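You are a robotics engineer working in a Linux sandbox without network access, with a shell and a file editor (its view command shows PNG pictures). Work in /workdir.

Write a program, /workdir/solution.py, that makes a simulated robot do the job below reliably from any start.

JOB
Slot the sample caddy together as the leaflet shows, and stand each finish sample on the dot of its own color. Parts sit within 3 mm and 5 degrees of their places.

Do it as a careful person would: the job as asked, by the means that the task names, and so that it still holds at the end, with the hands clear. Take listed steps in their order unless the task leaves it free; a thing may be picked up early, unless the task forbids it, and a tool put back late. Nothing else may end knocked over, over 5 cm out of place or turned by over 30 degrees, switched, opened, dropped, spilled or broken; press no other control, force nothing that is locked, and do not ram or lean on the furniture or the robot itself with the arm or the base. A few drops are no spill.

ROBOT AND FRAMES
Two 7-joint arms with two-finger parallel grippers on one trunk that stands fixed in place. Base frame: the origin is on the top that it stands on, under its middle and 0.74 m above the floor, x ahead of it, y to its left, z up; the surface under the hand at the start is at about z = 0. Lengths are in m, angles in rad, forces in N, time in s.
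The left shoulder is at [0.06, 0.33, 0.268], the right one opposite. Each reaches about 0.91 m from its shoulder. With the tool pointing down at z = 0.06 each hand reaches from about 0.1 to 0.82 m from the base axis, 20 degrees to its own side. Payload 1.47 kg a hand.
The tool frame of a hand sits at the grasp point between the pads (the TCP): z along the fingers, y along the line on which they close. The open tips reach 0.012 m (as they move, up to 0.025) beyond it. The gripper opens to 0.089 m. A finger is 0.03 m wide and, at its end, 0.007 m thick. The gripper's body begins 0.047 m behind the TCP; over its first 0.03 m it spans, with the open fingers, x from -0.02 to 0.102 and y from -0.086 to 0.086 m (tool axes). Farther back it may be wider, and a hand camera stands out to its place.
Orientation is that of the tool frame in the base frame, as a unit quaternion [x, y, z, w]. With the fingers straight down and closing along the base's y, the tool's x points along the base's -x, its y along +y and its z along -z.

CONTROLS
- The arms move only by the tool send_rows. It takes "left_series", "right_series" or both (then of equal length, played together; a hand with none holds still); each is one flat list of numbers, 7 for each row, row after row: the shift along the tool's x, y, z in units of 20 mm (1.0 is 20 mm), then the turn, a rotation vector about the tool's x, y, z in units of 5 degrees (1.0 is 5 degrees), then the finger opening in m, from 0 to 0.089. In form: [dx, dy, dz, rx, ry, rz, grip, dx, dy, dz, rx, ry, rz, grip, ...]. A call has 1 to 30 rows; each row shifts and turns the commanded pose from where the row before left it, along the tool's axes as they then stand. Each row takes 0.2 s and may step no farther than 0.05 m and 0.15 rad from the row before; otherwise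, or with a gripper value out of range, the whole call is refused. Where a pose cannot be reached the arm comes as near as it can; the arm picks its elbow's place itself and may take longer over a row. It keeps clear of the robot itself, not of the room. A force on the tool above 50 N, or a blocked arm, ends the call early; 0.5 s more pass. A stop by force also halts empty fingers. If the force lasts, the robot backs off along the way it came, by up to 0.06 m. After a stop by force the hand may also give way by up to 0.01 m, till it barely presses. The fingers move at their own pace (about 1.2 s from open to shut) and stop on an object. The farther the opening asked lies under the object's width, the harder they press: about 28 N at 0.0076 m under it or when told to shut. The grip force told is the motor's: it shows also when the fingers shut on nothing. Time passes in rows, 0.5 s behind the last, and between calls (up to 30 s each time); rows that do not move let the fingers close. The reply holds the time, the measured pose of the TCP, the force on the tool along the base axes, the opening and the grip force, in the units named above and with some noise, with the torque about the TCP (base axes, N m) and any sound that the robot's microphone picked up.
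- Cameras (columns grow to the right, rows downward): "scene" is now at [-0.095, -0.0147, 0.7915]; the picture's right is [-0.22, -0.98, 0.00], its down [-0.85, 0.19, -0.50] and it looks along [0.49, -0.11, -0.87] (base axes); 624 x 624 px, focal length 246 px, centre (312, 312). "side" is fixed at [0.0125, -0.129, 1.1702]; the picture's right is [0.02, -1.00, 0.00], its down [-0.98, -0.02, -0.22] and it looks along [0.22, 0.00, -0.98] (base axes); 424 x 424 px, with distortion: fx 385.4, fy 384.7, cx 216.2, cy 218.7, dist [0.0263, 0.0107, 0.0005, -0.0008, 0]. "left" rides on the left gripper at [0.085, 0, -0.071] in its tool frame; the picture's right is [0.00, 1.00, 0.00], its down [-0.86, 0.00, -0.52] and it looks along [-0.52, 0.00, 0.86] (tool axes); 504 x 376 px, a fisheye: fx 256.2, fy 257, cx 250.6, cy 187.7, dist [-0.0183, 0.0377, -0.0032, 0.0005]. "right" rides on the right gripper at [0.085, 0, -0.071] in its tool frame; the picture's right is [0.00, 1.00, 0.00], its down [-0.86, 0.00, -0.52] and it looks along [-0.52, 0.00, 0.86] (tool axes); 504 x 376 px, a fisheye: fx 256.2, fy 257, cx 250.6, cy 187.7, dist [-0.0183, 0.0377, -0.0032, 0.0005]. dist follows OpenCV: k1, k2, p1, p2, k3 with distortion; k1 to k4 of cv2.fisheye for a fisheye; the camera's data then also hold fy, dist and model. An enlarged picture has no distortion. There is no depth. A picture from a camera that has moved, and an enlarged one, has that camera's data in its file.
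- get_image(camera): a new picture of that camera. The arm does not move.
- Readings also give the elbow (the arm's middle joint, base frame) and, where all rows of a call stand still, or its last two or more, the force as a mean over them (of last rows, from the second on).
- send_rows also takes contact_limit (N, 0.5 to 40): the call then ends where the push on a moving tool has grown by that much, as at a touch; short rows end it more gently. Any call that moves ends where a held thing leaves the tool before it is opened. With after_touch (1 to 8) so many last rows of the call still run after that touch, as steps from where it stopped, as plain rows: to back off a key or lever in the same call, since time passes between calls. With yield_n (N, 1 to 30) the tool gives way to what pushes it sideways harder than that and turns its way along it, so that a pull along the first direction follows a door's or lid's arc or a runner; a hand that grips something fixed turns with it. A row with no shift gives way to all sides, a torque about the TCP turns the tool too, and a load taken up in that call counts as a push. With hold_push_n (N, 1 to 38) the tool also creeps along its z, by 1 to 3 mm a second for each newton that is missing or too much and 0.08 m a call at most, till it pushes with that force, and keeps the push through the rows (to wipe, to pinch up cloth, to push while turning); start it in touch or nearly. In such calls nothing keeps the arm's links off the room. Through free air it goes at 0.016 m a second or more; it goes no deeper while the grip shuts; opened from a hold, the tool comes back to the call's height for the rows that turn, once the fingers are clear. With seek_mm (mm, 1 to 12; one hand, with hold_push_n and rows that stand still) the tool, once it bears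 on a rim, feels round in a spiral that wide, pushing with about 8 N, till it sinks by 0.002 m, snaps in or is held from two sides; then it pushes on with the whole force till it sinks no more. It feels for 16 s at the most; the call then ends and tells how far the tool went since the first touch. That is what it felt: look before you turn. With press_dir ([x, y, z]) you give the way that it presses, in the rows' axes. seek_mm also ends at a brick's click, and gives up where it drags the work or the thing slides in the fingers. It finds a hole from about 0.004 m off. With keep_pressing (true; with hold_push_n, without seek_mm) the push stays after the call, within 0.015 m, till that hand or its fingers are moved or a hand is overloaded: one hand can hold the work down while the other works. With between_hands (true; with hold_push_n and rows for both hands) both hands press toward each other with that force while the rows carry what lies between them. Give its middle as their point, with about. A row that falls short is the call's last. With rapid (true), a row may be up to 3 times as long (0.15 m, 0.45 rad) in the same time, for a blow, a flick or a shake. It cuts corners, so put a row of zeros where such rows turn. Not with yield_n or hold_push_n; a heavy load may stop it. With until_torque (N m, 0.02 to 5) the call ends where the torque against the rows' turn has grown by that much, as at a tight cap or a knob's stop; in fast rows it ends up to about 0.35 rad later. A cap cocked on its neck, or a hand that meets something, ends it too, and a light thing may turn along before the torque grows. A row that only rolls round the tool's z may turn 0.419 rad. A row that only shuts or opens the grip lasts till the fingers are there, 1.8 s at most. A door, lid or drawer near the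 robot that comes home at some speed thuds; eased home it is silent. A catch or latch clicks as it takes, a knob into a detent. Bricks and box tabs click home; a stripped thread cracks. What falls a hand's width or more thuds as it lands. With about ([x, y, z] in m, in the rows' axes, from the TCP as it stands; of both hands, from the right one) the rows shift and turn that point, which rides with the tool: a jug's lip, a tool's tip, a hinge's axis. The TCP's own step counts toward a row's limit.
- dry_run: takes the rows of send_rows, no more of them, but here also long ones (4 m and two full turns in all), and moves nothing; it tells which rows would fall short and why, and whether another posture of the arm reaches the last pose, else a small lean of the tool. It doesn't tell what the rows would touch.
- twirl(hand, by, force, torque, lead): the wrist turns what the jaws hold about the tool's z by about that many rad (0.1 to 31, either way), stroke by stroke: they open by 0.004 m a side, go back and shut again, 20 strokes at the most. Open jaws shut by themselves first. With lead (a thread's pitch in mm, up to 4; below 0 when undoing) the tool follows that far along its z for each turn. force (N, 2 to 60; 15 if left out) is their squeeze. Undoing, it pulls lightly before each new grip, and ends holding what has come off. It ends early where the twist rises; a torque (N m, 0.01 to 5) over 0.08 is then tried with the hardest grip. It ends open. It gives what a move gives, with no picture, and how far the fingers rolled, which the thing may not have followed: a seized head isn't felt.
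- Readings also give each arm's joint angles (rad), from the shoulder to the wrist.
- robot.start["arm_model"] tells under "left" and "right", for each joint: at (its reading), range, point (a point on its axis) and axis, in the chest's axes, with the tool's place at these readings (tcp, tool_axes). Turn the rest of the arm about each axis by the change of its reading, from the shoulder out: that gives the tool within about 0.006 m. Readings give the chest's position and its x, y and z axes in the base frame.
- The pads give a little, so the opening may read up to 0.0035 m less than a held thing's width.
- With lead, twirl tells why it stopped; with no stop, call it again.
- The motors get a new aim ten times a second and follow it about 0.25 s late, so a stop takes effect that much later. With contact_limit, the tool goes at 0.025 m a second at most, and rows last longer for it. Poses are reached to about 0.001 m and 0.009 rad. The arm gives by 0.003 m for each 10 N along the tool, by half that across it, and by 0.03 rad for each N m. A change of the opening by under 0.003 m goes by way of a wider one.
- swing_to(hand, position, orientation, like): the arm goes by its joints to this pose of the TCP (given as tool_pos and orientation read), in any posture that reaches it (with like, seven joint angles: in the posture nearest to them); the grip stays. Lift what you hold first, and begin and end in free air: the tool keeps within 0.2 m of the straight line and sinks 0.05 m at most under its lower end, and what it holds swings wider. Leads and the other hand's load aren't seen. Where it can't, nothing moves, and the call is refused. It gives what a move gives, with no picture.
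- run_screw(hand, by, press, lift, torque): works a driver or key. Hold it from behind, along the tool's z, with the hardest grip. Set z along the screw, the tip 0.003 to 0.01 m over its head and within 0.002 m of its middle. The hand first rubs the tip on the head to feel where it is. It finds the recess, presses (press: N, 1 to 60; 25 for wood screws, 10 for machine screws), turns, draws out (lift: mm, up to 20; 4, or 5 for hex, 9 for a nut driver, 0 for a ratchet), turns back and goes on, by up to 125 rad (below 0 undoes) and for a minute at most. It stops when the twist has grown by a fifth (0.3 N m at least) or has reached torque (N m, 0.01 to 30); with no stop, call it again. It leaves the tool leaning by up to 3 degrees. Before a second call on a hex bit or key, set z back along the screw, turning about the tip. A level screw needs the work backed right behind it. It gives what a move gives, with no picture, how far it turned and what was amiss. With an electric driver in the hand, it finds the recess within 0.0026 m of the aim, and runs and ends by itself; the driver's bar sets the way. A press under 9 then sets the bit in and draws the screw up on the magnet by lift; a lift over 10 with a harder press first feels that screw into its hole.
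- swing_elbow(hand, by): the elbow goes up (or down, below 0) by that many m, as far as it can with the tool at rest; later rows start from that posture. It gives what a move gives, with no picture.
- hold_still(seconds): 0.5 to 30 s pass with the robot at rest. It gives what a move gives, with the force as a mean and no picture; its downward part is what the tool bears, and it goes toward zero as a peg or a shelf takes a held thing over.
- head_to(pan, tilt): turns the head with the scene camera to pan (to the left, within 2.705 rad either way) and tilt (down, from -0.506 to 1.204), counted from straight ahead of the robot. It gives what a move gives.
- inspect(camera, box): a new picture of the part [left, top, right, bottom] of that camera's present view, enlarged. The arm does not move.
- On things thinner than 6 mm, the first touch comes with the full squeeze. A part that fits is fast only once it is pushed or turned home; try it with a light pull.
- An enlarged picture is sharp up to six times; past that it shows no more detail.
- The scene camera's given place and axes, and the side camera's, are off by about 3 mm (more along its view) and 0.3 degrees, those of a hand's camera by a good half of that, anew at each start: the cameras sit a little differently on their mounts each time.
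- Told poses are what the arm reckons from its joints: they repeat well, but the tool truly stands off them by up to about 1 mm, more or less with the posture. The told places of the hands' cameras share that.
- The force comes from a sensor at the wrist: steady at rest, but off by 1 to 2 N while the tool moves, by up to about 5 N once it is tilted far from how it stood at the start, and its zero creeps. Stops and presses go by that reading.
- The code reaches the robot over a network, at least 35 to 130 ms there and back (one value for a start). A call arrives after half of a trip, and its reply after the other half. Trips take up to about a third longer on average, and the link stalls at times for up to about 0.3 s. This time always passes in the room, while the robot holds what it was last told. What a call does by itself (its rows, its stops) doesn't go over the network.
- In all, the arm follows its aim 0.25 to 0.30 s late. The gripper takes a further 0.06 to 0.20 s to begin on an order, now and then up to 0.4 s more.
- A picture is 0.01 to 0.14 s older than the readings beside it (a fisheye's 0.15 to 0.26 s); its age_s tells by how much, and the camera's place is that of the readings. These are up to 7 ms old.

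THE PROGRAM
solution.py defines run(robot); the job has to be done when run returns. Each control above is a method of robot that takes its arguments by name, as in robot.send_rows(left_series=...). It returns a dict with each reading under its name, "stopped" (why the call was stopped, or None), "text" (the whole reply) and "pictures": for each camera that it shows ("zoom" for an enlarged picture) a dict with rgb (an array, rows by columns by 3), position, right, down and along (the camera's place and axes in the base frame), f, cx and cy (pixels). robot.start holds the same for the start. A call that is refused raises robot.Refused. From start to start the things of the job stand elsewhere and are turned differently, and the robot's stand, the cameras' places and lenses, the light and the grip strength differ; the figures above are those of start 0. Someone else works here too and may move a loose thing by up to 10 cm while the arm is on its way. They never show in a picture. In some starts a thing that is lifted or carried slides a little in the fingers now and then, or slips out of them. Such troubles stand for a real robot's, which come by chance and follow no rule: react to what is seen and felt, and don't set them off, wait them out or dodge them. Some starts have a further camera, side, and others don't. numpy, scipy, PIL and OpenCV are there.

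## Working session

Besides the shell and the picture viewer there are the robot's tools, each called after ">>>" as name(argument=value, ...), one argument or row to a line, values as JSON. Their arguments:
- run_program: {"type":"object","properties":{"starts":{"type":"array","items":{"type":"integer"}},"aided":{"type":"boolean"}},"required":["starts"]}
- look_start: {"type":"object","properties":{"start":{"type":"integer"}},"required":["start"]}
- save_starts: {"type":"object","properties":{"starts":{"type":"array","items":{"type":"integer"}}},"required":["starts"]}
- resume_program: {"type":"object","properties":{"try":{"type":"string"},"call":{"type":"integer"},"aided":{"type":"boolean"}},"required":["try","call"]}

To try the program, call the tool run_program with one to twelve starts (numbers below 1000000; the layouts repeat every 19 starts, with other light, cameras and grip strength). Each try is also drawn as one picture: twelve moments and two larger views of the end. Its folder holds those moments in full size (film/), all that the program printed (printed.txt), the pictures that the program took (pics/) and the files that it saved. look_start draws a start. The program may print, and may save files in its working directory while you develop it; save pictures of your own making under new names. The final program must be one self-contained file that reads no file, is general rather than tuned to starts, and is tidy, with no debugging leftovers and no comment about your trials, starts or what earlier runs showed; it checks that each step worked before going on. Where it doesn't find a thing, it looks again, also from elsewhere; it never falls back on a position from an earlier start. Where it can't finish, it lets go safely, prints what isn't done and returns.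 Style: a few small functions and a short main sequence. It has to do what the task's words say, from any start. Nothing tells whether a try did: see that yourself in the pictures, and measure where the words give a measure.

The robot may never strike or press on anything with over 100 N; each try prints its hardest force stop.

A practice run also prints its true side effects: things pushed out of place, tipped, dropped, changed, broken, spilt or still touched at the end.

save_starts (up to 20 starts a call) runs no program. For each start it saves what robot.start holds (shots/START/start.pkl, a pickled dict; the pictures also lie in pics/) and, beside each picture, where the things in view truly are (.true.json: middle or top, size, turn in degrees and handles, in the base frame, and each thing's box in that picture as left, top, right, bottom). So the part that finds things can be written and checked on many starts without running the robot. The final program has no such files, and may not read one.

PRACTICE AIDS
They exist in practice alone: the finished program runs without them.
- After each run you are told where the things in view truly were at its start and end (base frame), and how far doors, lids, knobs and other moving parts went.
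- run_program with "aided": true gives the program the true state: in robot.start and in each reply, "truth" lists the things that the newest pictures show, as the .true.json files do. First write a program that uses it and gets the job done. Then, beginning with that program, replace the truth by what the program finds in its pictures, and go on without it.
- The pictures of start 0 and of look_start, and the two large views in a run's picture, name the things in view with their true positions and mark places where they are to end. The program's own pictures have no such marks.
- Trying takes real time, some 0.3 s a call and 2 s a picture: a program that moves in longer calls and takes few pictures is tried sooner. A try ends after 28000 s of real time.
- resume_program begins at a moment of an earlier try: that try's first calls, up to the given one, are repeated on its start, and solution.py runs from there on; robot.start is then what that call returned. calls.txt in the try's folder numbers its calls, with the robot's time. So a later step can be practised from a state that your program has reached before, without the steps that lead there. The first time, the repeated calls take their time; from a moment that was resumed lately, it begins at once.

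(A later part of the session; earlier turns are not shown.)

>>> run_program(
  starts=[72,73,74,75,76,77,78,79,80,81,82,83],
)

```text
start 72: the program ran to its end; ended at 830 s after 520 calls; force stops 0; side effects: none; picture: runs/021_start72/film.png
truly, at the start (base frame, m): short divider middle [0.372, 0.198, 0.036], turned -6.0 degrees; short divider middle [0.376, 0.237, 0.036], turned -6.0 degrees; short divider middle [0.38, 0.277, 0.036], turned -6.0 degrees; short divider middle [0.384, 0.317, 0.036], turned -6.0 degrees; long side middle [0.333, -0.175, 0.031], turned -6.0 degrees; long side middle [0.328, -0.22, 0.031], turned -6.0 degrees; handle panel middle [0.323, -0.265, 0.069], turned -6.0 degrees; corner clip middle [0.175, -0.175, 0.011], turned -65.0 degrees; corner clip middle [0.078, -0.154, 0.011], turned -41.0 degrees; corner clip middle [0.116, -0.224, 0.011], turned 23.0 degrees; corner clip middle [0.204, -0.39, 0.011], turned -151.0 degrees; white finish sample middle [0.442, -0.397, 0.04], turned 63.0 degrees; yellow finish sample middle [0.638, 0.277, 0.04], turned -88.0 degrees; red finish sample middle [0.524, -0.316, 0.04], turned -178.0 degrees; grey finish sample middle [0.23, 0.347, 0.04], turned -25.0 degrees; brown finish sample middle [0.514, 0.289, 0.04], turned 74.0 degrees
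truly, at the end (base frame, m): short divider middle [0.363, 0.109, 0.04], turned -6.0 degrees; short divider middle [0.357, 0.045, 0.04], turned -6.0 degrees; short divider middle [0.35, -0.018, 0.04], turned -6.0 degrees; short divider middle [0.344, -0.082, 0.04], turned -6.0 degrees; long side middle [0.408, 0.008, 0.045], turned 84.0 degrees; long side middle [0.299, 0.019, 0.045], turned 84.0 degrees; handle panel middle [0.353, 0.014, 0.083], turned 84.0 degrees; corner clip middle [0.309, 0.114, 0.069], turned -6.0 degrees; corner clip middle [0.418, 0.103, 0.069], turned -6.0 degrees; corner clip middle [0.399, -0.088, 0.069], turned -6.0 degrees; corner clip middle [0.289, -0.077, 0.069], turned 174.0 degrees; white finish sample middle [0.333, 0.079, 0.06], turned 114.0 degrees; yellow finish sample middle [0.326, 0.016, 0.06], turned -160.0 degrees; red finish sample middle [0.318, -0.047, 0.06], turned 140.0 degrees; grey finish sample middle [0.388, 0.075, 0.06], turned 58.0 degrees; brown finish sample middle [0.381, 0.011, 0.06], turned 33.0 degrees
calls
[520]
cpu
72
24 #85 SLID (FAILED-like) short divider [-1.21  0.    0.27  0.   -0.13  0.  ]
24 #89 SLID (FAILED-like) short divider [-1.53  0.    0.55  0.    0.16  0.  ]
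25 #112 SLID (FAILED-like) short divider [-0.98  0.    0.35  0.    0.11  0.  ]
26 #116 SLID (FAILED-like) short divider [-1.12  0.    0.36  0.    0.11  0.  ]
28 #139 SLID (FAILED-like) short divider [-1.35  0.    0.39  0.    0.05  0.  ]
28 #143 SLID (FAILED-like) short divider [-1.54  0.    0.31  0.    0.08  0.  ]
29 #166 SLID (FAILED-like) short divider [-1.2   0.    0.13  0.   -0.2   0.  ]
29 #170 SLID (FAILED-like) short divider [-1.36  0.    0.15  0.   -0.04  0.  ]
31 #193 SLID (FAILED-like) long side [-0.66  0.   -0.55  0.    0.11  0.  ]
32 #197 SLID (FAILED-like) long side [-0.81  0.   -0.    0.   -0.    0.  ]
34 #219 SLID (FAILED-like) long side [-1.19  0.    0.89  0.   -0.49  0.  ]
34 #223 SLID (FAILED-like) long side [-1.42  0.    0.64  0.   -0.38  0.  ]

start 73: the program ran to its end; ended at 751 s after 488 calls; force stops 0; side effects: none; picture: runs/021_start73/film.png
truly, at the start (base frame, m): short divider middle [0.422, 0.348, 0.036], turned -6.0 degrees; short divider middle [0.426, 0.387, 0.036], turned -6.0 degrees; short divider middle [0.43, 0.427, 0.036], turned -6.0 degrees; short divider middle [0.434, 0.467, 0.036], turned -6.0 degrees; long side middle [0.383, -0.025, 0.031], turned -6.0 degrees; long side middle [0.378, -0.07, 0.031], turned -6.0 degrees; handle panel middle [0.373, -0.115, 0.069], turned -6.0 degrees; corner clip middle [0.121, -0.102, 0.011], turned -163.0 degrees; corner clip middle [0.197, -0.135, 0.011], turned 102.0 degrees; corner clip middle [0.044, -0.121, 0.011], turned 145.0 degrees; corner clip middle [0.237, -0.332, 0.011], turned 52.0 degrees; white finish sample middle [0.464, -0.205, 0.04], turned -68.0 degrees; yellow finish sample middle [0.347, 0.581, 0.04], turned -165.0 degrees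; red finish sample middle [0.259, 0.139, 0.04], turned -66.0 degrees; grey finish sample middle [0.565, 0.555, 0.04], turned 152.0 degrees; brown finish sample middle [0.545, 0.363, 0.04], turned 145.0 degrees
truly, at the end (base frame, m): short divider middle [0.413, 0.259, 0.04], turned -6.0 degrees; short divider middle [0.406, 0.195, 0.04], turned -6.0 degrees; short divider middle [0.4, 0.131, 0.04], turned -6.0 degrees; short divider middle [0.393, 0.068, 0.04], turned -6.0 degrees; long side middle [0.457, 0.157, 0.045], turned 84.0 degrees; long side middle [0.348, 0.169, 0.045], turned -96.0 degrees; handle panel middle [0.403, 0.163, 0.083], turned 84.0 degrees; corner clip middle [0.447, 0.062, 0.069], turned -96.0 degrees; corner clip middle [0.358, 0.264, 0.069], turned 174.0 degrees; corner clip middle [0.467, 0.253, 0.069], turned -96.0 degrees; corner clip middle [0.338, 0.073, 0.069], turned 84.0 degrees; white finish sample middle [0.38, 0.23, 0.06], turned -75.0 degrees; yellow finish sample middle [0.374, 0.165, 0.06], turned -134.0 degrees; red finish sample middle [0.369, 0.102, 0.06], turned -107.0 degrees; grey finish sample middle [0.435, 0.224, 0.06], turned -96.0 degrees; brown finish sample middle [0.43, 0.16, 0.06], turned -140.0 degrees
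calls
[488]
cpu
74
17 #51 SLID (FAILED-like) short divider [ 0.56  0.   -0.07  0.   -0.33  0.  ]
17 #55 SLID (FAILED-like) short divider [ 0.45  0.   -0.11  0.   -0.13  0.  ]
18 #78 SLID (FAILED-like) short divider [ 1.2   0.    0.09  0.   -0.41  0.  ]
19 #82 SLID (FAILED-like) short divider [ 1.05  0.    0.05  0.   -0.16  0.  ]
20 #103 SLID (FAILED-like) short divider [ 1.22  0.   -0.15  0.   -0.16  0.  ]
20 #107 SLID (FAILED-like) short divider [ 1.16  0.   -0.12  0.   -0.12  0.  ]
21 #128 SLID (FAILED-like) short divider [0.26 0.   0.6  0.   0.1  0.  ]
21 #132 SLID (FAILED-like) short divider [0.27 0.   0.56 0.   0.07 0.  ]
23 #153 SLID (FAILED-like) long side [ 0.29  0.   -0.47  0.   -0.06  0.  ]
23 #157 SLID (FAILED-like) long side [ 0.13  0.   -0.32  0.   -0.03  0.  ]
26 #179 SLID (FAILED-like) long side [-0.45  0.    0.01  0.   -0.2   0.  ]
27 #183 SLID (FAILED-like) long side [-0.58  0.   -0.24  0.   -0.23  0.  ]

start 74: the program ran to its end; ended at 846 s after 519 calls; force stops 0; side effects: none; picture: runs/021_start74/film.png
truly, at the start (base frame, m): short divider middle [0.372, 0.248, 0.036], turned -6.0 degrees; short divider middle [0.376, 0.287, 0.036], turned -6.0 degrees; short divider middle [0.38, 0.327, 0.036], turned -6.0 degrees; short divider middle [0.384, 0.367, 0.036], turned -6.0 degrees; long side middle [0.333, -0.125, 0.031], turned -6.0 degrees; long side middle [0.328, -0.17, 0.031], turned -6.0 degrees; handle panel middle [0.323, -0.215, 0.069], turned -6.0 degrees; corner clip middle [0.122, -0.16, 0.011], turned 141.0 degrees; corner clip middle [0.21, -0.059, 0.011], turned -168.0 degrees; corner clip middle [0.233, -0.322, 0.011], turned 174.0 degrees; corner clip middle [0.171, -0.242, 0.011], turned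 126.0 degrees; white finish sample middle [0.3, -0.333, 0.04], turned -74.0 degrees; yellow finish sample middle [0.251, 0.386, 0.04], turned -127.0 degrees; red finish sample middle [0.481, -0.358, 0.04], turned -47.0 degrees; grey finish sample middle [0.499, 0.246, 0.04], turned -164.0 degrees; brown finish sample middle [0.498, 0.028, 0.04], turned 157.0 degrees
truly, at the end (base frame, m): short divider middle [0.343, -0.032, 0.04], turned -6.0 degrees; short divider middle [0.35, 0.032, 0.04], turned -6.0 degrees; short divider middle [0.357, 0.095, 0.04], turned -6.0 degrees; short divider middle [0.363, 0.159, 0.04], turned -6.0 degrees; long side middle [0.408, 0.058, 0.045], turned -96.0 degrees; long side middle [0.298, 0.069, 0.045], turned 84.0 degrees; handle panel middle [0.354, 0.063, 0.083], turned 84.0 degrees; corner clip middle [0.418, 0.153, 0.069], turned 174.0 degrees; corner clip middle [0.289, -0.027, 0.069], turned 174.0 degrees; corner clip middle [0.308, 0.165, 0.069], turned 174.0 degrees; corner clip middle [0.398, -0.037, 0.069], turned 84.0 degrees; white finish sample middle [0.333, 0.13, 0.06], turned -87.0 degrees; yellow finish sample middle [0.326, 0.066, 0.06], turned 109.0 degrees; red finish sample middle [0.318, 0.002, 0.06], turned 46.0 degrees; grey finish sample middle [0.388, 0.124, 0.06], turned 101.0 degrees; brown finish sample middle [0.38, 0.06, 0.06], turned 128.0 degrees
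calls
[519]
cpu
102
52 #93 SLID (FAILED-like) short divider [0.18 0.   0.9  0.   0.05 0.  ]
52 #97 SLID (FAILED-like) short divider [ 0.17  0.    0.79  0.   -0.08  0.  ]
54 #118 SLID (FAILED-like) short divider [-0.15  0.    0.69  0.   -0.03  0.  ]
54 #122 SLID (FAILED-like) short divider [-0.27  0.    0.74  0.    0.1   0.  ]
55 #143 SLID (FAILED-like) short divider [ 0.11  0.    0.69  0.   -0.07  0.  ]
55 #147 SLID (FAILED-like) short divider [0.05 0.   0.66 0.   0.03 0.  ]
57 #170 SLID (FAILED-like) short divider [ 0.2  0.   0.8  0.  -0.2  0. ]
57 #174 SLID (FAILED-like) short divider [-0.04  0.    0.97  0.   -0.03  0.  ]
59 #197 SLID (FAILED-like) long side [ 0.21  0.    1.1   0.   -0.4   0.  ]
59 #201 SLID (FAILED-like) long side [-0.03  0.    1.31  0.   -0.3   0.  ]
62 #223 SLID (FAILED-like) long side [-1.47  0.    0.45  0.    0.15  0.  ]
62 #227 SLID (FAILED-like) long side [-1.47  0.    0.38  0.    0.21  0.  ]

start 75: the program ran to its end; ended at 910 s after 528 calls; force stops 0; side effects: none; picture: runs/021_start75/film.png
truly, at the start (base frame, m): short divider middle [0.372, 0.298, 0.036], turned -6.0 degrees; short divider middle [0.376, 0.337, 0.036], turned -6.0 degrees; short divider middle [0.38, 0.377, 0.036], turned -6.0 degrees; short divider middle [0.384, 0.417, 0.036], turned -6.0 degrees; long side middle [0.333, -0.075, 0.031], turned -6.0 degrees; long side middle [0.328, -0.12, 0.031], turned -6.0 degrees; handle panel middle [0.323, -0.165, 0.069], turned -6.0 degrees; corner clip middle [0.127, -0.151, 0.011], turned 100.0 degrees; corner clip middle [0.115, -0.22, 0.011], turned -165.0 degrees; corner clip middle [0.13, 0.033, 0.011], turned 94.0 degrees; corner clip middle [0.12, -0.1, 0.011], turned 26.0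 degrees; white finish sample middle [0.446, -0.224, 0.04], turned 80.0 degrees; yellow finish sample middle [0.529, 0.407, 0.04], turned 97.0 degrees; red finish sample middle [0.186, 0.057, 0.04], turned 163.0 degrees; grey finish sample middle [0.25, 0.428, 0.04], turned 15.0 degrees; brown finish sample middle [0.497, 0.269, 0.04], turned -107.0 degrees
truly, at the end (base frame, m): short divider middle [0.363, 0.209, 0.04], turned -6.0 degrees; short divider middle [0.356, 0.145, 0.04], turned -6.0 degrees; short divider middle [0.349, 0.082, 0.04], turned -6.0 degrees; short divider middle [0.343, 0.018, 0.04], turned -6.0 degrees; long side middle [0.407, 0.107, 0.045], turned 84.0 degrees; long side middle [0.299, 0.119, 0.045], turned -96.0 degrees; handle panel middle [0.353, 0.113, 0.083], turned 84.0 degrees; corner clip middle [0.397, 0.012, 0.069], turned 174.0 degrees; corner clip middle [0.309, 0.214, 0.069], turned 174.0 degrees; corner clip middle [0.288, 0.024, 0.069], turned -96.0 degrees; corner clip middle [0.418, 0.202, 0.069], turned 84.0 degrees; white finish sample middle [0.446, -0.224, 0.04], turned 80.0 degrees; yellow finish sample middle [0.529, 0.407, 0.04], turned 97.0 degrees; red finish sample middle [0.231, 0.122, 0.04], turned 162.0 degrees; grey finish sample middle [0.211, 0.468, 0.023], turned 44.0 degrees; brown finish sample middle [0.497, 0.269, 0.04], turned -107.0 degrees
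Stopped: not all parts are found. Not placed: finish sample, finish sample, finish sample, finish sample, finish sample, finish sample.
calls
[528]
cpu
147
21 #65 SLID (FAILED-like) short divider [ 0.48  0.   -0.07  0.   -0.35  0.  ]
21 #69 SLID (FAILED-like) short divider [ 0.45  0.   -0.02  0.   -0.26  0.  ]
22 #90 SLID (FAILED-like) short divider [ 0.54  0.    0.12  0.   -0.35  0.  ]
22 #94 SLID (FAILED-like) short divider [ 0.48  0.    0.11  0.   -0.26  0.  ]
23 #115 SLID (FAILED-like) short divider [ 0.59  0.   -0.04  0.   -0.42  0.  ]
23 #119 SLID (FAILED-like) short divider [ 0.44  0.   -0.09  0.   -0.25  0.  ]
25 #142 SLID (FAILED-like) short divider [ 0.14  0.    0.61  0.   -0.22  0.  ]
25 #146 SLID (FAILED-like) short divider [ 0.01  0.    0.66  0.   -0.05  0.  ]
26 #169 SLID (FAILED-like) long side [ 0.64  0.    0.6   0.   -0.16  0.  ]
27 #173 SLID (FAILED-like) long side [ 0.63  0.    0.85  0.   -0.22  0.  ]
28 #195 SLID (FAILED-like) long side [ 0.37  0.   -0.15  0.   -0.19  0.  ]
29 #199 SLID (FAILED-like) long side [-0.01  0.   -0.1   0.   -0.08  0.  ]

start 76: the program ran to its end; ended at 1008 s after 549 calls; force stops 0; side effects: none; picture: runs/021_start76/film.png
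truly, at the start (base frame, m): short divider middle [0.372, 0.048, 0.036], turned -6.0 degrees; short divider middle [0.376, 0.087, 0.036], turned -6.0 degrees; short divider middle [0.38, 0.127, 0.036], turned -6.0 degrees; short divider middle [0.384, 0.167, 0.036], turned -6.0 degrees; long side middle [0.333, -0.325, 0.031], turned -6.0 degrees; long side middle [0.328, -0.37, 0.031], turned -6.0 degrees; handle panel middle [0.323, -0.415, 0.069], turned -6.0 degrees; corner clip middle [0.179, -0.102, 0.011], turned 117.0 degrees; corner clip middle [0.223, -0.62, 0.011], turned -20.0 degrees; corner clip middle [0.175, -0.18, 0.011], turned 96.0 degrees; corner clip middle [0.368, -0.478, 0.011], turned -131.0 degrees; white finish sample middle [0.504, -0.585, 0.04], turned -4.0 degrees; yellow finish sample middle [0.16, 0.026, 0.04], turned -25.0 degrees; red finish sample middle [0.499, -0.391, 0.04], turned 50.0 degrees; grey finish sample middle [0.315, 0.342, 0.04], turned 100.0 degrees; brown finish sample middle [0.507, -0.04, 0.04], turned -85.0 degrees
truly, at the end (base frame, m): short divider middle [0.342, -0.232, 0.04], turned -6.0 degrees; short divider middle [0.348, -0.168, 0.04], turned -6.0 degrees; short divider middle [0.355, -0.105, 0.04], turned -6.0 degrees; short divider middle [0.361, -0.041, 0.04], turned -6.0 degrees; long side middle [0.406, -0.142, 0.045], turned 84.0 degrees; long side middle [0.296, -0.131, 0.045], turned 84.0 degrees; handle panel middle [0.351, -0.136, 0.083], turned 84.0 degrees; corner clip middle [0.416, -0.046, 0.069], turned 84.0 degrees; corner clip middle [0.286, -0.226, 0.069], turned 84.0 degrees; corner clip middle [0.396, -0.238, 0.069], turned 84.0 degrees; corner clip middle [0.306, -0.036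, 0.069], turned -6.0 degrees; white finish sample middle [0.533, -0.476, 0.023], turned -1.0 degrees; yellow finish sample middle [0.16, 0.026, 0.04], turned -25.0 degrees; red finish sample middle [0.496, -0.388, 0.04], turned 50.0 degrees; grey finish sample middle [0.385, -0.075, 0.06], turned 60.0 degrees; brown finish sample middle [0.378, -0.139, 0.06], turned 176.0 degrees
Stopped: not all parts are found. Not placed: finish sample, finish sample, finish sample.
calls
[549]
cpu
222
14 #51 SLID (FAILED-like) short divider [-0.67  0.    0.72  0.   -0.03  0.  ]
14 #55 SLID (FAILED-like) short divider [-0.7   0.    0.58  0.    0.1   0.  ]
15 #79 SLID (FAILED-like) short divider [-0.27  0.    0.22  0.   -0.09  0.  ]
15 #83 SLID (FAILED-like) short divider [-0.46  0.    0.42  0.    0.05  0.  ]
17 #107 SLID (FAILED-like) short divider [-0.38  0.    0.29  0.   -0.08  0.  ]
17 #111 SLID (FAILED-like) short divider [-0.41  0.    0.23  0.   -0.02  0.  ]
19 #135 SLID (FAILED-like) short divider [-0.17  0.    0.66  0.   -0.    0.  ]
19 #139 SLID (FAILED-like) short divider [-0.25  0.    0.71  0.    0.08  0.  ]
21 #163 SLID (FAILED-like) long side [-1.92  0.   -2.89  0.    3.89  0.  ]
22 #167 SLID (FAILED-like) long side [ 0.25  0.    0.52  0.   -0.25  0.  ]
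24 #188 SLID (FAILED-like) long side [ 0.31  0.   -0.24  0.   -0.01  0.  ]
24 #192 SLID (FAILED-like) long side [ 0.34  0.    0.11  0.   -0.24  0.  ]

start 77: the program ran to its end; ended at 1360 s after 761 calls; force stops 0; side effects: none; picture: runs/021_start77/film.png
truly, at the start (base frame, m): short divider middle [0.372, -0.002, 0.036], turned -6.0 degrees; short divider middle [0.376, 0.037, 0.036], turned -6.0 degrees; short divider middle [0.38, 0.077, 0.036], turned -6.0 degrees; short divider middle [0.384, 0.117, 0.036], turned -6.0 degrees; long side middle [0.333, -0.375, 0.031], turned -6.0 degrees; long side middle [0.328, -0.42, 0.031], turned -6.0 degrees; handle panel middle [0.323, -0.465, 0.069], turned -6.0 degrees; corner clip middle [0.15, -0.205, 0.011], turned -72.0 degrees; corner clip middle [0.12, -0.506, 0.011], turned -1.0 degrees; corner clip middle [0.051, -0.222, 0.011], turned -9.0 degrees; corner clip middle [0.155, -0.431, 0.011], turned 42.0 degrees; white finish sample middle [0.463, -0.536, 0.04], turned 110.0 degrees; yellow finish sample middle [0.12, 0.003, 0.04], turned -12.0 degrees; red finish sample middle [0.501, -0.288, 0.04], turned -163.0 degrees; grey finish sample middle [0.247, -0.004, 0.04], turned 89.0 degrees; brown finish sample middle [0.494, -0.145, 0.04], turned 92.0 degrees
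truly, at the end (base frame, m): short divider middle [0.341, -0.284, 0.04], turned -7.0 degrees; short divider middle [0.349, -0.22, 0.04], turned -7.0 degrees; short divider middle [0.356, -0.157, 0.04], turned -7.0 degrees; short divider middle [0.364, -0.093, 0.04], turned -7.0 degrees; long side middle [0.407, -0.196, 0.045], turned 83.0 degrees; long side middle [0.297, -0.182, 0.045], turned 83.0 degrees; handle panel middle [0.352, -0.189, 0.083], turned 83.0 degrees; corner clip middle [0.395, -0.291, 0.069], turned 83.0 degrees; corner clip middle [0.418, -0.1, 0.069], turned 83.0 degrees; corner clip middle [0.286, -0.278, 0.069], turned 173.0 degrees; corner clip middle [0.309, -0.087, 0.069], turned 83.0 degrees; white finish sample middle [0.33, -0.122, 0.06], turned -137.0 degrees; yellow finish sample middle [0.123, 0.079, 0.023], turned -2.0 degrees; red finish sample middle [0.501, -0.288, 0.04], turned -163.0 degrees; grey finish sample middle [0.388, -0.129, 0.06], turned 170.0 degrees; brown finish sample middle [0.379, -0.193, 0.06], turned 80.0 degrees
Stopped: not all parts are found. Not placed: finish sample, finish sample.
calls
[761]
cpu
156
21 #64 SLID (FAILED-like) short divider [-0.83  0.    0.94  0.   -0.09  0.  ]
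21 #68 SLID (FAILED-like) short divider [-0.84  0.    0.96  0.    0.09  0.  ]
22 #91 SLID (FAILED-like) short divider [-0.58  0.    0.75  0.   -0.03  0.  ]
22 #95 SLID (FAILED-like) short divider [-0.85  0.    0.95  0.    0.1   0.  ]
24 #119 SLID (FAILED-like) short divider [-0.74  0.    1.02  0.   -0.01  0.  ]
24 #123 SLID (FAILED-like) short divider [-0.94  0.    1.11  0.    0.    0.  ]
25 #144 SLID (FAILED-like) short divider [-0.96  0.    0.32  0.   -0.03  0.  ]
25 #148 SLID (FAILED-like) short divider [-0.95  0.    0.23  0.   -0.08  0.  ]
27 #171 SLID (FAILED-like) long side [-0.56  0.    0.54  0.    0.    0.  ]
27 #175 SLID (FAILED-like) long side [-0.66  0.    0.58  0.    0.09  0.  ]
30 #198 SLID (FAILED-like) long side [-5.83  0.   -9.74  0.    7.85  0.  ]
31 #202 SLID (FAILED-like) long side [ 0.14  0.   -0.35  0.    0.02  0.  ]

start 78: the program ran to its end; ended at 725 s after 463 calls; force stops 0; side effects: none; picture: runs/021_start78/film.png
truly, at the start (base frame, m): short divider middle [0.372, 0.398, 0.036], turned -6.0 degrees; short divider middle [0.376, 0.437, 0.036], turned -6.0 degrees; short divider middle [0.38, 0.477, 0.036], turned -6.0 degrees; short divider middle [0.384, 0.517, 0.036], turned -6.0 degrees; long side middle [0.333, 0.025, 0.031], turned -6.0 degrees; long side middle [0.328, -0.02, 0.031], turned -6.0 degrees; handle panel middle [0.323, -0.065, 0.069], turned -6.0 degrees; corner clip middle [0.205, 0.106, 0.011], turned -94.0 degrees; corner clip middle [0.302, -0.113, 0.011], turned 159.0 degrees; corner clip middle [0.088, 0.005, 0.011], turned -12.0 degrees; corner clip middle [0.176, 0.048, 0.011], turned -173.0 degrees; white finish sample middle [0.431, -0.247, 0.04], turned 158.0 degrees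; yellow finish sample middle [0.553, 0.617, 0.04], turned 113.0 degrees; red finish sample middle [0.493, 0.154, 0.04], turned -17.0 degrees; grey finish sample middle [0.389, 0.653, 0.04], turned 125.0 degrees; brown finish sample middle [0.518, 0.478, 0.04], turned -168.0 degrees
truly, at the end (base frame, m): short divider middle [0.343, 0.118, 0.04], turned -6.0 degrees; short divider middle [0.349, 0.182, 0.04], turned -6.0 degrees; short divider middle [0.356, 0.246, 0.04], turned -6.0 degrees; short divider middle [0.363, 0.309, 0.04], turned -6.0 degrees; long side middle [0.407, 0.208, 0.045], turned 84.0 degrees; long side middle [0.298, 0.219, 0.045], turned -96.0 degrees; handle panel middle [0.353, 0.214, 0.083], turned 84.0 degrees; corner clip middle [0.418, 0.304, 0.069], turned -6.0 degrees; corner clip middle [0.287, 0.124, 0.069], turned 174.0 degrees; corner clip middle [0.308, 0.315, 0.069], turned 84.0 degrees; corner clip middle [0.397, 0.113, 0.069], turned -96.0 degrees; white finish sample middle [0.331, 0.28, 0.06], turned 56.0 degrees; yellow finish sample middle [0.325, 0.217, 0.06], turned 38.0 degrees; red finish sample middle [0.318, 0.153, 0.06], turned -61.0 degrees; grey finish sample middle [0.387, 0.274, 0.06], turned -176.0 degrees; brown finish sample middle [0.38, 0.211, 0.06], turned 119.0 degrees
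calls
[463]
cpu
67
17 #54 SLID (FAILED-like) short divider [ 0.16  0.    0.27  0.   -0.14  0.  ]
17 #58 SLID (FAILED-like) short divider [ 0.06  0.    0.28  0.   -0.06  0.  ]
18 #79 SLID (FAILED-like) short divider [ 0.27  0.   -0.06  0.   -0.29  0.  ]
18 #83 SLID (FAILED-like) short divider [-0.02  0.    0.15  0.   -0.09  0.  ]
20 #104 SLID (FAILED-like) short divider [ 0.33  0.    0.21  0.   -0.17  0.  ]
20 #108 SLID (FAILED-like) short divider [ 0.26  0.    0.35  0.   -0.23  0.  ]
21 #129 SLID (FAILED-like) short divider [ 0.44  0.    0.27  0.   -0.2   0.  ]
22 #133 SLID (FAILED-like) short divider [ 0.26  0.    0.58  0.   -0.16  0.  ]
23 #154 SLID (FAILED-like) long side [ 0.02  0.   -1.01  0.   -0.29  0.  ]
24 #158 SLID (FAILED-like) long side [-0.1   0.   -0.67  0.   -0.34  0.  ]
25 #180 SLID (FAILED-like) long side [ 0.53  0.   -0.73  0.   -0.42  0.  ]
26 #184 SLID (FAILED-like) long side [ 0.01  0.   -0.13  0.   -0.37  0.  ]

start 79: the program ran to its end; ended at 720 s after 464 calls; force stops 0; side effects: none; picture: runs/021_start79/film.png
truly, at the start (base frame, m): short divider middle [0.372, 0.298, 0.036], turned -6.0 degrees; short divider middle [0.376, 0.337, 0.036], turned -6.0 degrees; short divider middle [0.38, 0.377, 0.036], turned -6.0 degrees; short divider middle [0.384, 0.417, 0.036], turned -6.0 degrees; long side middle [0.333, -0.075, 0.031], turned -6.0 degrees; long side middle [0.328, -0.12, 0.031], turned -6.0 degrees; handle panel middle [0.323, -0.165, 0.069], turned -6.0 degrees; corner clip middle [0.195, 0.058, 0.011], turned 117.0 degrees; corner clip middle [0.16, -0.042, 0.011], turned -54.0 degrees; corner clip middle [0.132, -0.145, 0.011], turned -25.0 degrees; corner clip middle [0.13, -0.232, 0.011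], turned 122.0 degrees; white finish sample middle [0.272, -0.272, 0.04], turned -57.0 degrees; yellow finish sample middle [0.339, 0.508, 0.04], turned 89.0 degrees; red finish sample middle [0.511, -0.199, 0.04], turned 30.0 degrees; grey finish sample middle [0.21, 0.13, 0.04], turned 101.0 degrees; brown finish sample middle [0.5, 0.131, 0.04], turned 95.0 degrees
truly, at the end (base frame, m): short divider middle [0.363, 0.209, 0.04], turned -6.0 degrees; short divider middle [0.357, 0.146, 0.04], turned -6.0 degrees; short divider middle [0.35, 0.082, 0.04], turned -6.0 degrees; short divider middle [0.343, 0.018, 0.04], turned -6.0 degrees; long side middle [0.408, 0.108, 0.045], turned 84.0 degrees; long side middle [0.299, 0.12, 0.045], turned -96.0 degrees; handle panel middle [0.353, 0.114, 0.083], turned 84.0 degrees; corner clip middle [0.398, 0.013, 0.069], turned 174.0 degrees; corner clip middle [0.417, 0.203, 0.069], turned -6.0 degrees; corner clip middle [0.309, 0.215, 0.069], turned 84.0 degrees; corner clip middle [0.288, 0.024, 0.069], turned 84.0 degrees; white finish sample middle [0.332, 0.182, 0.06], turned -101.0 degrees; yellow finish sample middle [0.326, 0.117, 0.06], turned -77.0 degrees; red finish sample middle [0.319, 0.053, 0.06], turned 114.0 degrees; grey finish sample middle [0.388, 0.175, 0.06], turned 152.0 degrees; brown finish sample middle [0.38, 0.111, 0.06], turned 54.0 degrees
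calls
[464]
cpu
67
19 #50 SLID (FAILED-like) short divider [ 0.59  0.   -0.27  0.   -0.4   0.  ]
19 #54 SLID (FAILED-like) short divider [ 0.5   0.   -0.16  0.   -0.21  0.  ]
20 #75 SLID (FAILED-like) short divider [ 0.95  0.   -0.09  0.   -0.48  0.  ]
20 #79 SLID (FAILED-like) short divider [ 0.73  0.   -0.03  0.   -0.29  0.  ]
21 #102 SLID (FAILED-like) short divider [ 0.83  0.   -0.02  0.   -0.4   0.  ]
21 #106 SLID (FAILED-like) short divider [ 0.64  0.   -0.06  0.   -0.3   0.  ]
23 #127 SLID (FAILED-like) short divider [ 0.35  0.    0.48  0.   -0.27  0.  ]
23 #131 SLID (FAILED-like) short divider [ 0.27  0.    0.47  0.   -0.19  0.  ]
24 #154 SLID (FAILED-like) long side [ 0.2   0.    0.05  0.   -0.37  0.  ]
24 #158 SLID (FAILED-like) long side [ 0.06  0.    0.19  0.   -0.5   0.  ]
26 #180 SLID (FAILED-like) long side [-0.29  0.    0.47  0.   -0.14  0.  ]
26 #184 SLID (FAILED-like) long side [-0.89  0.    0.75  0.   -0.07  0.  ]

start 80: the program ran to its end; ended at 855 s after 518 calls; force stops 0; side effects: none; picture: runs/021_start80/film.png
truly, at the start (base frame, m): short divider middle [0.372, 0.298, 0.036], turned -6.0 degrees; short divider middle [0.376, 0.337, 0.036], turned -6.0 degrees; short divider middle [0.38, 0.377, 0.036], turned -6.0 degrees; short divider middle [0.384, 0.417, 0.036], turned -6.0 degrees; long side middle [0.333, -0.075, 0.031], turned -6.0 degrees; long side middle [0.328, -0.12, 0.031], turned -6.0 degrees; handle panel middle [0.323, -0.165, 0.069], turned -6.0 degrees; corner clip middle [0.082, -0.078, 0.011], turned -39.0 degrees; corner clip middle [0.023, -0.196, 0.011], turned 89.0 degrees; corner clip middle [0.138, -0.205, 0.011], turned -159.0 degrees; corner clip middle [0.221, -0.021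, 0.011], turned -65.0 degrees; white finish sample middle [0.254, -0.298, 0.04], turned 30.0 degrees; yellow finish sample middle [0.199, 0.592, 0.04], turned -60.0 degrees; red finish sample middle [0.499, -0.019, 0.04], turned -180.0 degrees; grey finish sample middle [0.634, 0.49, 0.04], turned 46.0 degrees; brown finish sample middle [0.53, -0.169, 0.04], turned 129.0 degrees
truly, at the end (base frame, m): short divider middle [0.343, 0.018, 0.04], turned -6.0 degrees; short divider middle [0.35, 0.082, 0.04], turned -6.0 degrees; short divider middle [0.356, 0.145, 0.04], turned -6.0 degrees; short divider middle [0.363, 0.209, 0.04], turned -6.0 degrees; long side middle [0.408, 0.108, 0.045], turned 84.0 degrees; long side middle [0.298, 0.12, 0.045], turned 84.0 degrees; handle panel middle [0.353, 0.114, 0.083], turned 84.0 degrees; corner clip middle [0.398, 0.012, 0.069], turned -6.0 degrees; corner clip middle [0.309, 0.215, 0.069], turned 84.0 degrees; corner clip middle [0.288, 0.024, 0.069], turned 174.0 degrees; corner clip middle [0.417, 0.203, 0.069], turned -6.0 degrees; white finish sample middle [0.332, 0.18, 0.06], turned -156.0 degrees; yellow finish sample middle [0.325, 0.117, 0.06], turned -89.0 degrees; red finish sample middle [0.319, 0.053, 0.06], turned -178.0 degrees; grey finish sample middle [0.386, 0.174, 0.06], turned -75.0 degrees; brown finish sample middle [0.381, 0.111, 0.06], turned -150.0 degrees
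calls
[518]
cpu
107
20 #77 SLID (FAILED-like) short divider [-0.66  0.    0.71  0.    0.    0.  ]
21 #81 SLID (FAILED-like) short divider [-0.72  0.    0.79  0.    0.08  0.  ]
22 #104 SLID (FAILED-like) short divider [-0.7   0.    0.47  0.    0.    0.  ]
22 #108 SLID (FAILED-like) short divider [-0.74  0.    0.39  0.    0.09  0.  ]
23 #131 SLID (FAILED-like) short divider [-0.54  0.   -1.09  0.    0.01  0.  ]
23 #135 SLID (FAILED-like) short divider [-0.73  0.   -1.05  0.    0.16  0.  ]
24 #158 SLID (FAILED-like) short divider [-0.85  0.    0.72  0.   -0.09  0.  ]
25 #162 SLID (FAILED-like) short divider [-0.92  0.    0.64  0.   -0.06  0.  ]
26 #185 SLID (FAILED-like) long side [-0.39  0.    0.02  0.   -0.12  0.  ]
26 #189 SLID (FAILED-like) long side [-0.52  0.    0.27  0.   -0.15  0.  ]
29 #212 SLID (FAILED-like) long side [-2.97  0.   -4.15  0.    3.36  0.  ]
30 #216 SLID (FAILED-like) long side [-0.29  0.    0.26  0.   -0.06  0.  ]

start 81: the program ran to its end; ended at 724 s after 479 calls; force stops 0; side effects: none; picture: runs/021_start81/film.png
truly, at the start (base frame, m): short divider middle [0.372, 0.198, 0.036], turned -6.0 degrees; short divider middle [0.376, 0.237, 0.036], turned -6.0 degrees; short divider middle [0.38, 0.277, 0.036], turned -6.0 degrees; short divider middle [0.384, 0.317, 0.036], turned -6.0 degrees; long side middle [0.333, -0.175, 0.031], turned -6.0 degrees; long side middle [0.328, -0.22, 0.031], turned -6.0 degrees; handle panel middle [0.323, -0.265, 0.069], turned -6.0 degrees; corner clip middle [0.057, -0.191, 0.011], turned -169.0 degrees; corner clip middle [0.18, -0.281, 0.011], turned -82.0 degrees; corner clip middle [0.195, -0.454, 0.011], turned -152.0 degrees; corner clip middle [0.203, -0.386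, 0.011], turned 46.0 degrees; white finish sample middle [0.477, -0.293, 0.04], turned 4.0 degrees; yellow finish sample middle [0.233, 0.276, 0.04], turned 75.0 degrees; red finish sample middle [0.488, -0.196, 0.04], turned 85.0 degrees; grey finish sample middle [0.302, 0.41, 0.04], turned -3.0 degrees; brown finish sample middle [0.598, 0.261, 0.04], turned 43.0 degrees
truly, at the end (base frame, m): short divider middle [0.343, -0.082, 0.04], turned -6.0 degrees; short divider middle [0.349, -0.018, 0.04], turned -6.0 degrees; short divider middle [0.356, 0.045, 0.04], turned -6.0 degrees; short divider middle [0.363, 0.109, 0.04], turned -6.0 degrees; long side middle [0.407, 0.008, 0.045], turned -96.0 degrees; long side middle [0.298, 0.019, 0.045], turned 84.0 degrees; handle panel middle [0.353, 0.013, 0.083], turned 84.0 degrees; corner clip middle [0.417, 0.104, 0.069], turned -96.0 degrees; corner clip middle [0.308, 0.114, 0.069], turned -96.0 degrees; corner clip middle [0.287, -0.077, 0.069], turned -96.0 degrees; corner clip middle [0.398, -0.087, 0.069], turned -6.0 degrees; white finish sample middle [0.332, 0.079, 0.06], turned 84.0 degrees; yellow finish sample middle [0.325, 0.016, 0.06], turned 44.0 degrees; red finish sample middle [0.319, -0.047, 0.06], turned 42.0 degrees; grey finish sample middle [0.387, 0.074, 0.06], turned 52.0 degrees; brown finish sample middle [0.38, 0.011, 0.06], turned -48.0 degrees
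calls
[479]
cpu
64
18 #54 SLID (FAILED-like) short divider [-0.03  0.    0.11  0.   -0.19  0.  ]
18 #58 SLID (FAILED-like) short divider [ 0.    0.    0.16  0.   -0.24  0.  ]
19 #79 SLID (FAILED-like) short divider [-0.72  0.    0.67  0.    0.18  0.  ]
20 #83 SLID (FAILED-like) short divider [-0.81  0.    0.85  0.    0.2   0.  ]
21 #104 SLID (FAILED-like) short divider [-0.38  0.    0.62  0.    0.16  0.  ]
21 #108 SLID (FAILED-like) short divider [-0.4   0.    0.69  0.    0.13  0.  ]
22 #130 SLID (FAILED-like) short divider [-0.11  0.    0.66  0.   -0.09  0.  ]
23 #134 SLID (FAILED-like) short divider [-0.17  0.    0.61  0.    0.02  0.  ]
24 #157 SLID (FAILED-like) long side [ 0.11  0.    0.52  0.   -0.08  0.  ]
24 #161 SLID (FAILED-like) long side [-0.1   0.    0.83  0.   -0.02  0.  ]
26 #183 SLID (FAILED-like) long side [-1.44  0.    0.02  0.    0.13  0.  ]
27 #187 SLID (FAILED-like) long side [-1.35  0.    0.1   0.    0.13  0.  ]

start 82: the program ran to its end; ended at 786 s after 485 calls; force stops 0; side effects: none; picture: runs/021_start82/film.png
truly, at the start (base frame, m): short divider middle [0.422, 0.348, 0.036], turned -6.0 degrees; short divider middle [0.426, 0.387, 0.036], turned -6.0 degrees; short divider middle [0.43, 0.427, 0.036], turned -6.0 degrees; short divider middle [0.434, 0.467, 0.036], turned -6.0 degrees; long side middle [0.383, -0.025, 0.031], turned -6.0 degrees; long side middle [0.378, -0.07, 0.031], turned -6.0 degrees; handle panel middle [0.373, -0.115, 0.069], turned -6.0 degrees; corner clip middle [0.137, -0.061, 0.011], turned 108.0 degrees; corner clip middle [0.121, 0.095, 0.011], turned 53.0 degrees; corner clip middle [0.199, 0.086, 0.011], turned 16.0 degrees; corner clip middle [0.134, -0.243, 0.011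], turned -124.0 degrees; white finish sample middle [0.338, -0.225, 0.04], turned -99.0 degrees; yellow finish sample middle [0.556, 0.495, 0.04], turned 108.0 degrees; red finish sample middle [0.55, -0.023, 0.04], turned 24.0 degrees; grey finish sample middle [0.252, 0.422, 0.04], turned -31.0 degrees; brown finish sample middle [0.547, 0.12, 0.04], turned 147.0 degrees
truly, at the end (base frame, m): short divider middle [0.393, 0.068, 0.04], turned -6.0 degrees; short divider middle [0.4, 0.131, 0.04], turned -6.0 degrees; short divider middle [0.407, 0.195, 0.04], turned -6.0 degrees; short divider middle [0.413, 0.259, 0.04], turned -6.0 degrees; long side middle [0.458, 0.157, 0.045], turned 84.0 degrees; long side middle [0.348, 0.169, 0.045], turned -96.0 degrees; handle panel middle [0.403, 0.163, 0.083], turned 84.0 degrees; corner clip middle [0.358, 0.265, 0.069], turned 174.0 degrees; corner clip middle [0.448, 0.062, 0.069], turned -6.0 degrees; corner clip middle [0.468, 0.253, 0.069], turned 84.0 degrees; corner clip middle [0.338, 0.073, 0.069], turned 84.0 degrees; white finish sample middle [0.383, 0.229, 0.06], turned -78.0 degrees; yellow finish sample middle [0.375, 0.166, 0.06], turned 94.0 degrees; red finish sample middle [0.369, 0.102, 0.06], turned 75.0 degrees; grey finish sample middle [0.437, 0.224, 0.06], turned 50.0 degrees; brown finish sample middle [0.431, 0.16, 0.06], turned 108.0 degrees
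calls
[484]
cpu
68
16 #55 SLID (FAILED-like) short divider [ 0.44  0.    0.67  0.   -0.2   0.  ]
17 #59 SLID (FAILED-like) short divider [0.29 0.   0.89 0.   0.05 0.  ]
18 #82 SLID (FAILED-like) short divider [ 0.52  0.    0.81  0.   -0.11  0.  ]
18 #86 SLID (FAILED-like) short divider [ 0.36  0.    0.89  0.   -0.02  0.  ]
20 #107 SLID (FAILED-like) short divider [ 0.08  0.    0.94  0.   -0.12  0.  ]
20 #111 SLID (FAILED-like) short divider [ 0.04  0.    0.85  0.   -0.05  0.  ]
21 #135 SLID (FAILED-like) short divider [ 0.29  0.    1.    0.   -0.09  0.  ]
22 #139 SLID (FAILED-like) short divider [ 0.16  0.    1.    0.   -0.02  0.  ]
23 #160 SLID (FAILED-like) long side [ 1.67  0.   -0.26  0.   -0.19  0.  ]
23 #164 SLID (FAILED-like) long side [ 1.64  0.    0.47  0.   -0.21  0.  ]
25 #188 SLID (FAILED-like) long side [-0.24  0.    0.55  0.   -0.14  0.  ]
26 #192 SLID (FAILED-like) long side [-0.44  0.    0.6   0.   -0.05  0.  ]

start 83: the program ran to its end; ended at 3049 s after 1256 calls; force stops 0; side effects: none; picture: runs/021_start83/film.png
truly, at the start (base frame, m): short divider middle [0.372, 0.298, 0.036], turned -6.0 degrees; short divider middle [0.376, 0.337, 0.036], turned -6.0 degrees; short divider middle [0.38, 0.377, 0.036], turned -6.0 degrees; short divider middle [0.384, 0.417, 0.036], turned -6.0 degrees; long side middle [0.333, -0.075, 0.031], turned -6.0 degrees; long side middle [0.328, -0.12, 0.031], turned -6.0 degrees; handle panel middle [0.323, -0.165, 0.069], turned -6.0 degrees; corner clip middle [0.142, 0.035, 0.011], turned 22.0 degrees; corner clip middle [0.304, -0.315, 0.011], turned 70.0 degrees; corner clip middle [0.271, -0.241, 0.011], turned -91.0 degrees; corner clip middle [0.056, 0.074, 0.011],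 turned 101.0 degrees; white finish sample middle [0.073, -0.077, 0.04], turned 126.0 degrees; yellow finish sample middle [0.506, 0.487, 0.04], turned -4.0 degrees; red finish sample middle [0.406, -0.275, 0.04], turned -37.0 degrees; grey finish sample middle [0.059, 0.202, 0.04], turned 22.0 degrees; brown finish sample middle [0.547, 0.293, 0.04], turned -140.0 degrees
truly, at the end (base frame, m): short divider middle [0.344, 0.007, 0.04], turned -5.0 degrees; short divider middle [0.35, 0.071, 0.04], turned -5.0 degrees; short divider middle [0.356, 0.135, 0.04], turned -5.0 degrees; short divider middle [0.362, 0.199, 0.04], turned -5.0 degrees; long side middle [0.408, 0.098, 0.045], turned 85.0 degrees; long side middle [0.298, 0.108, 0.045], turned -95.0 degrees; handle panel middle [0.353, 0.103, 0.083], turned 85.0 degrees; corner clip middle [0.307, 0.204, 0.069], turned -5.0 degrees; corner clip middle [0.399, 0.003, 0.069], turned 85.0 degrees; corner clip middle [0.417, 0.194, 0.069], turned -96.0 degrees; corner clip middle [0.249, 0.105, 0.012], turned 99.0 degrees; white finish sample middle [0.073, -0.077, 0.04], turned 126.0 degrees; yellow finish sample middle [0.506, 0.487, 0.04], turned -4.0 degrees; red finish sample middle [0.406, -0.275, 0.04], turned -37.0 degrees; grey finish sample middle [0.059, 0.202, 0.04], turned 22.0 degrees; brown finish sample middle [0.547, 0.293, 0.04], turned -140.0 degrees
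Stopped: the corner clip does not go in. Not placed: corner clip, finish sample, finish sample, finish sample, finish sample, finish sample, finish sample.
calls
[1253]
cpu
151
23 #56 SLID (FAILED-like) short divider [0.51 0.   0.79 0.   0.04 0.  ]
24 #60 SLID (FAILED-like) short divider [0.49 0.   0.8  0.   0.17 0.  ]
25 #81 SLID (FAILED-like) short divider [ 0.86  0.    0.41  0.   -0.24  0.  ]
25 #85 SLID (FAILED-like) short divider [ 0.65  0.    0.45  0.   -0.02  0.  ]
27 #108 SLID (FAILED-like) short divider [ 0.69  0.   -1.16  0.   -0.2   0.  ]
27 #112 SLID (FAILED-like) short divider [ 0.52  0.   -1.06  0.    0.06  0.  ]
28 #135 SLID (FAILED-like) short divider [ 0.78  0.    0.86  0.   -0.12  0.  ]
28 #139 SLID (FAILED-like) short divider [0.71 0.   0.83 0.   0.02 0.  ]
30 #160 SLID (FAILED-like) long side [ 0.79  0.    0.24  0.   -0.07  0.  ]
30 #164 SLID (FAILED-like) long side [ 0.55  0.   -0.09  0.    0.05  0.  ]
33 #187 SLID (FAILED-like) long side [ 0.29  0.    0.4   0.   -0.16  0.  ]
33 #191 SLID (FAILED-like) long side [ 0.05  0.    0.29  0.   -0.11  0.  ]
```

```bash
cd /workdir; for r in 72 73 74 75 76 77 78 79 80 81 82 83; do echo "== $r"; grep -h "FAILED\|left the tool\|thud\|ound" runs/021_start$r/log.txt | grep -v SLID | sed 's/  */ /g' | cut -c1-230 | head -14; done
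```

```text
== 72
41 #289 take FAILED the corner clip is not where it was
== 73
44 #323 take FAILED the fingers did not close on the finish sample
45 #327 take FAILED the finish sample is not where it was
== 74
68 #266 take FAILED the corner clip is not where it was
== 75
43 #307 next_move RELAY FAILED-like
45 #315 take FAILED the finish sample is not where it was
50 #353 send_rows left 566.6 [249.8 427.8 255.9] F [-0.4, 0.0, -0.5] gap 0.0 22.1 stopped in row 6 (left hand): the held thing left the tool; the commanded pose is now the measured one heard: thud
52 #358 take FAILED the finish sample is not where it was
75 #400 take FAILED the finish sample is not where it was
146 #527 survey FAILED not all parts are found
== 76
52 #409 swing_to right 680.1 [ 447.4 -174.2 262.6] F [-2.5, 6.3, 0.0] gap 0.0 21.9 stopped (right hand): the held thing left the tool; the commanded pose is now the measured one heard: thud
52 #409 put FAILED the right arm did not arrive: stopped (right hand): the held thing left the tool; the commanded pose is now the measured one
53 #413 take FAILED the finish sample is not where it was
222 #548 survey FAILED not all parts are found
== 77
38 #243 send_rows right 382.4 [ 193.2 -467.9 208.7] F [0.1, -0.1, 0.0] gap 0.0224 0.0 heard: thud
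38 #244 swing_to right 383.6 [ 196.7 -467.3 211.3] F [-0.4, -0.3, -0.8] gap 0.0 23.0 stopped (right hand): the held thing left the tool; the commanded pose is now the measured one 
38 #244 put FAILED the right arm did not arrive: stopped (right hand): the held thing left the tool; the commanded pose is now the measured one
40 #248 take FAILED the corner clip is not where it was
43 #269 take FAILED the fingers did not close on the corner clip
45 #274 take FAILED the corner clip is not where it was
53 #345 put FAILED the corner clip does not go in
56 #378 put FAILED the corner clip does not go in
58 #411 put FAILED the corner clip does not go in
64 #452 swing_to right 833.9 [ 393.8 -229. 209.6] F [0.9, -2.2, 1.3] gap 0.0 22.6 stopped (right hand): the held thing left the tool; the commanded pose is now the measured one heard: thud
64 #452 put FAILED the right arm did not arrive: stopped (right hand): the held thing left the tool; the commanded pose is now the measured one
65 #456 take FAILED the corner clip is not where it was
70 #480 next_move RELAY FAILED-like
95 #639 send_rows right 1131.6 [120.5 1.9 257.3] F [0.5, 0.2, -0.6] gap 0.0 23.1 stopped in row 6 (right hand): the held thing left the tool; the commanded pose is now the measured one 
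== 78
== 79
== 80
42 #300 take FAILED something is in the way of the corner clip
61 #303 take FAILED the right arm finds no free way
80 #344 take FAILED the corner clip is not where it was
== 81
60 #452 take FAILED the finish sample is not where it was
== 82
33 #247 take FAILED swing_to was refused: it found no way there; nothing moved
41 #309 take FAILED the corner clip is not where it was
== 83
39 #230 take FAILED the corner clip is not where it was
58 #317 put FAILED swing_to was refused: it found no way there; nothing moved
58 #317 put FAILED swing_to was refused: it found no way there; nothing moved
58 #318 put FAILED swing_to was refused: it found no way there; nothing moved
59 #320 send_rows left 531.3 [170.7 94.5 123.4] F [0.6, 0.8, 0.5] gap 0.0 20.3 {'contact_limit': 6} stopped in row 5 (left hand): the held thing left the tool; the commanded pose is now the measured one heard: thud
63 #327 take FAILED the corner clip is not where it was
67 #374 put FAILED the corner clip does not go in
70 #407 put FAILED the corner clip does not go in
73 #440 put FAILED the corner clip does not go in
77 #489 put FAILED the corner clip does not go in
80 #522 put FAILED the corner clip does not go in
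84 #555 put FAILED the corner clip does not go in
89 #604 put FAILED the corner clip does not go in
93 #637 put FAILED the corner clip does not go in
```

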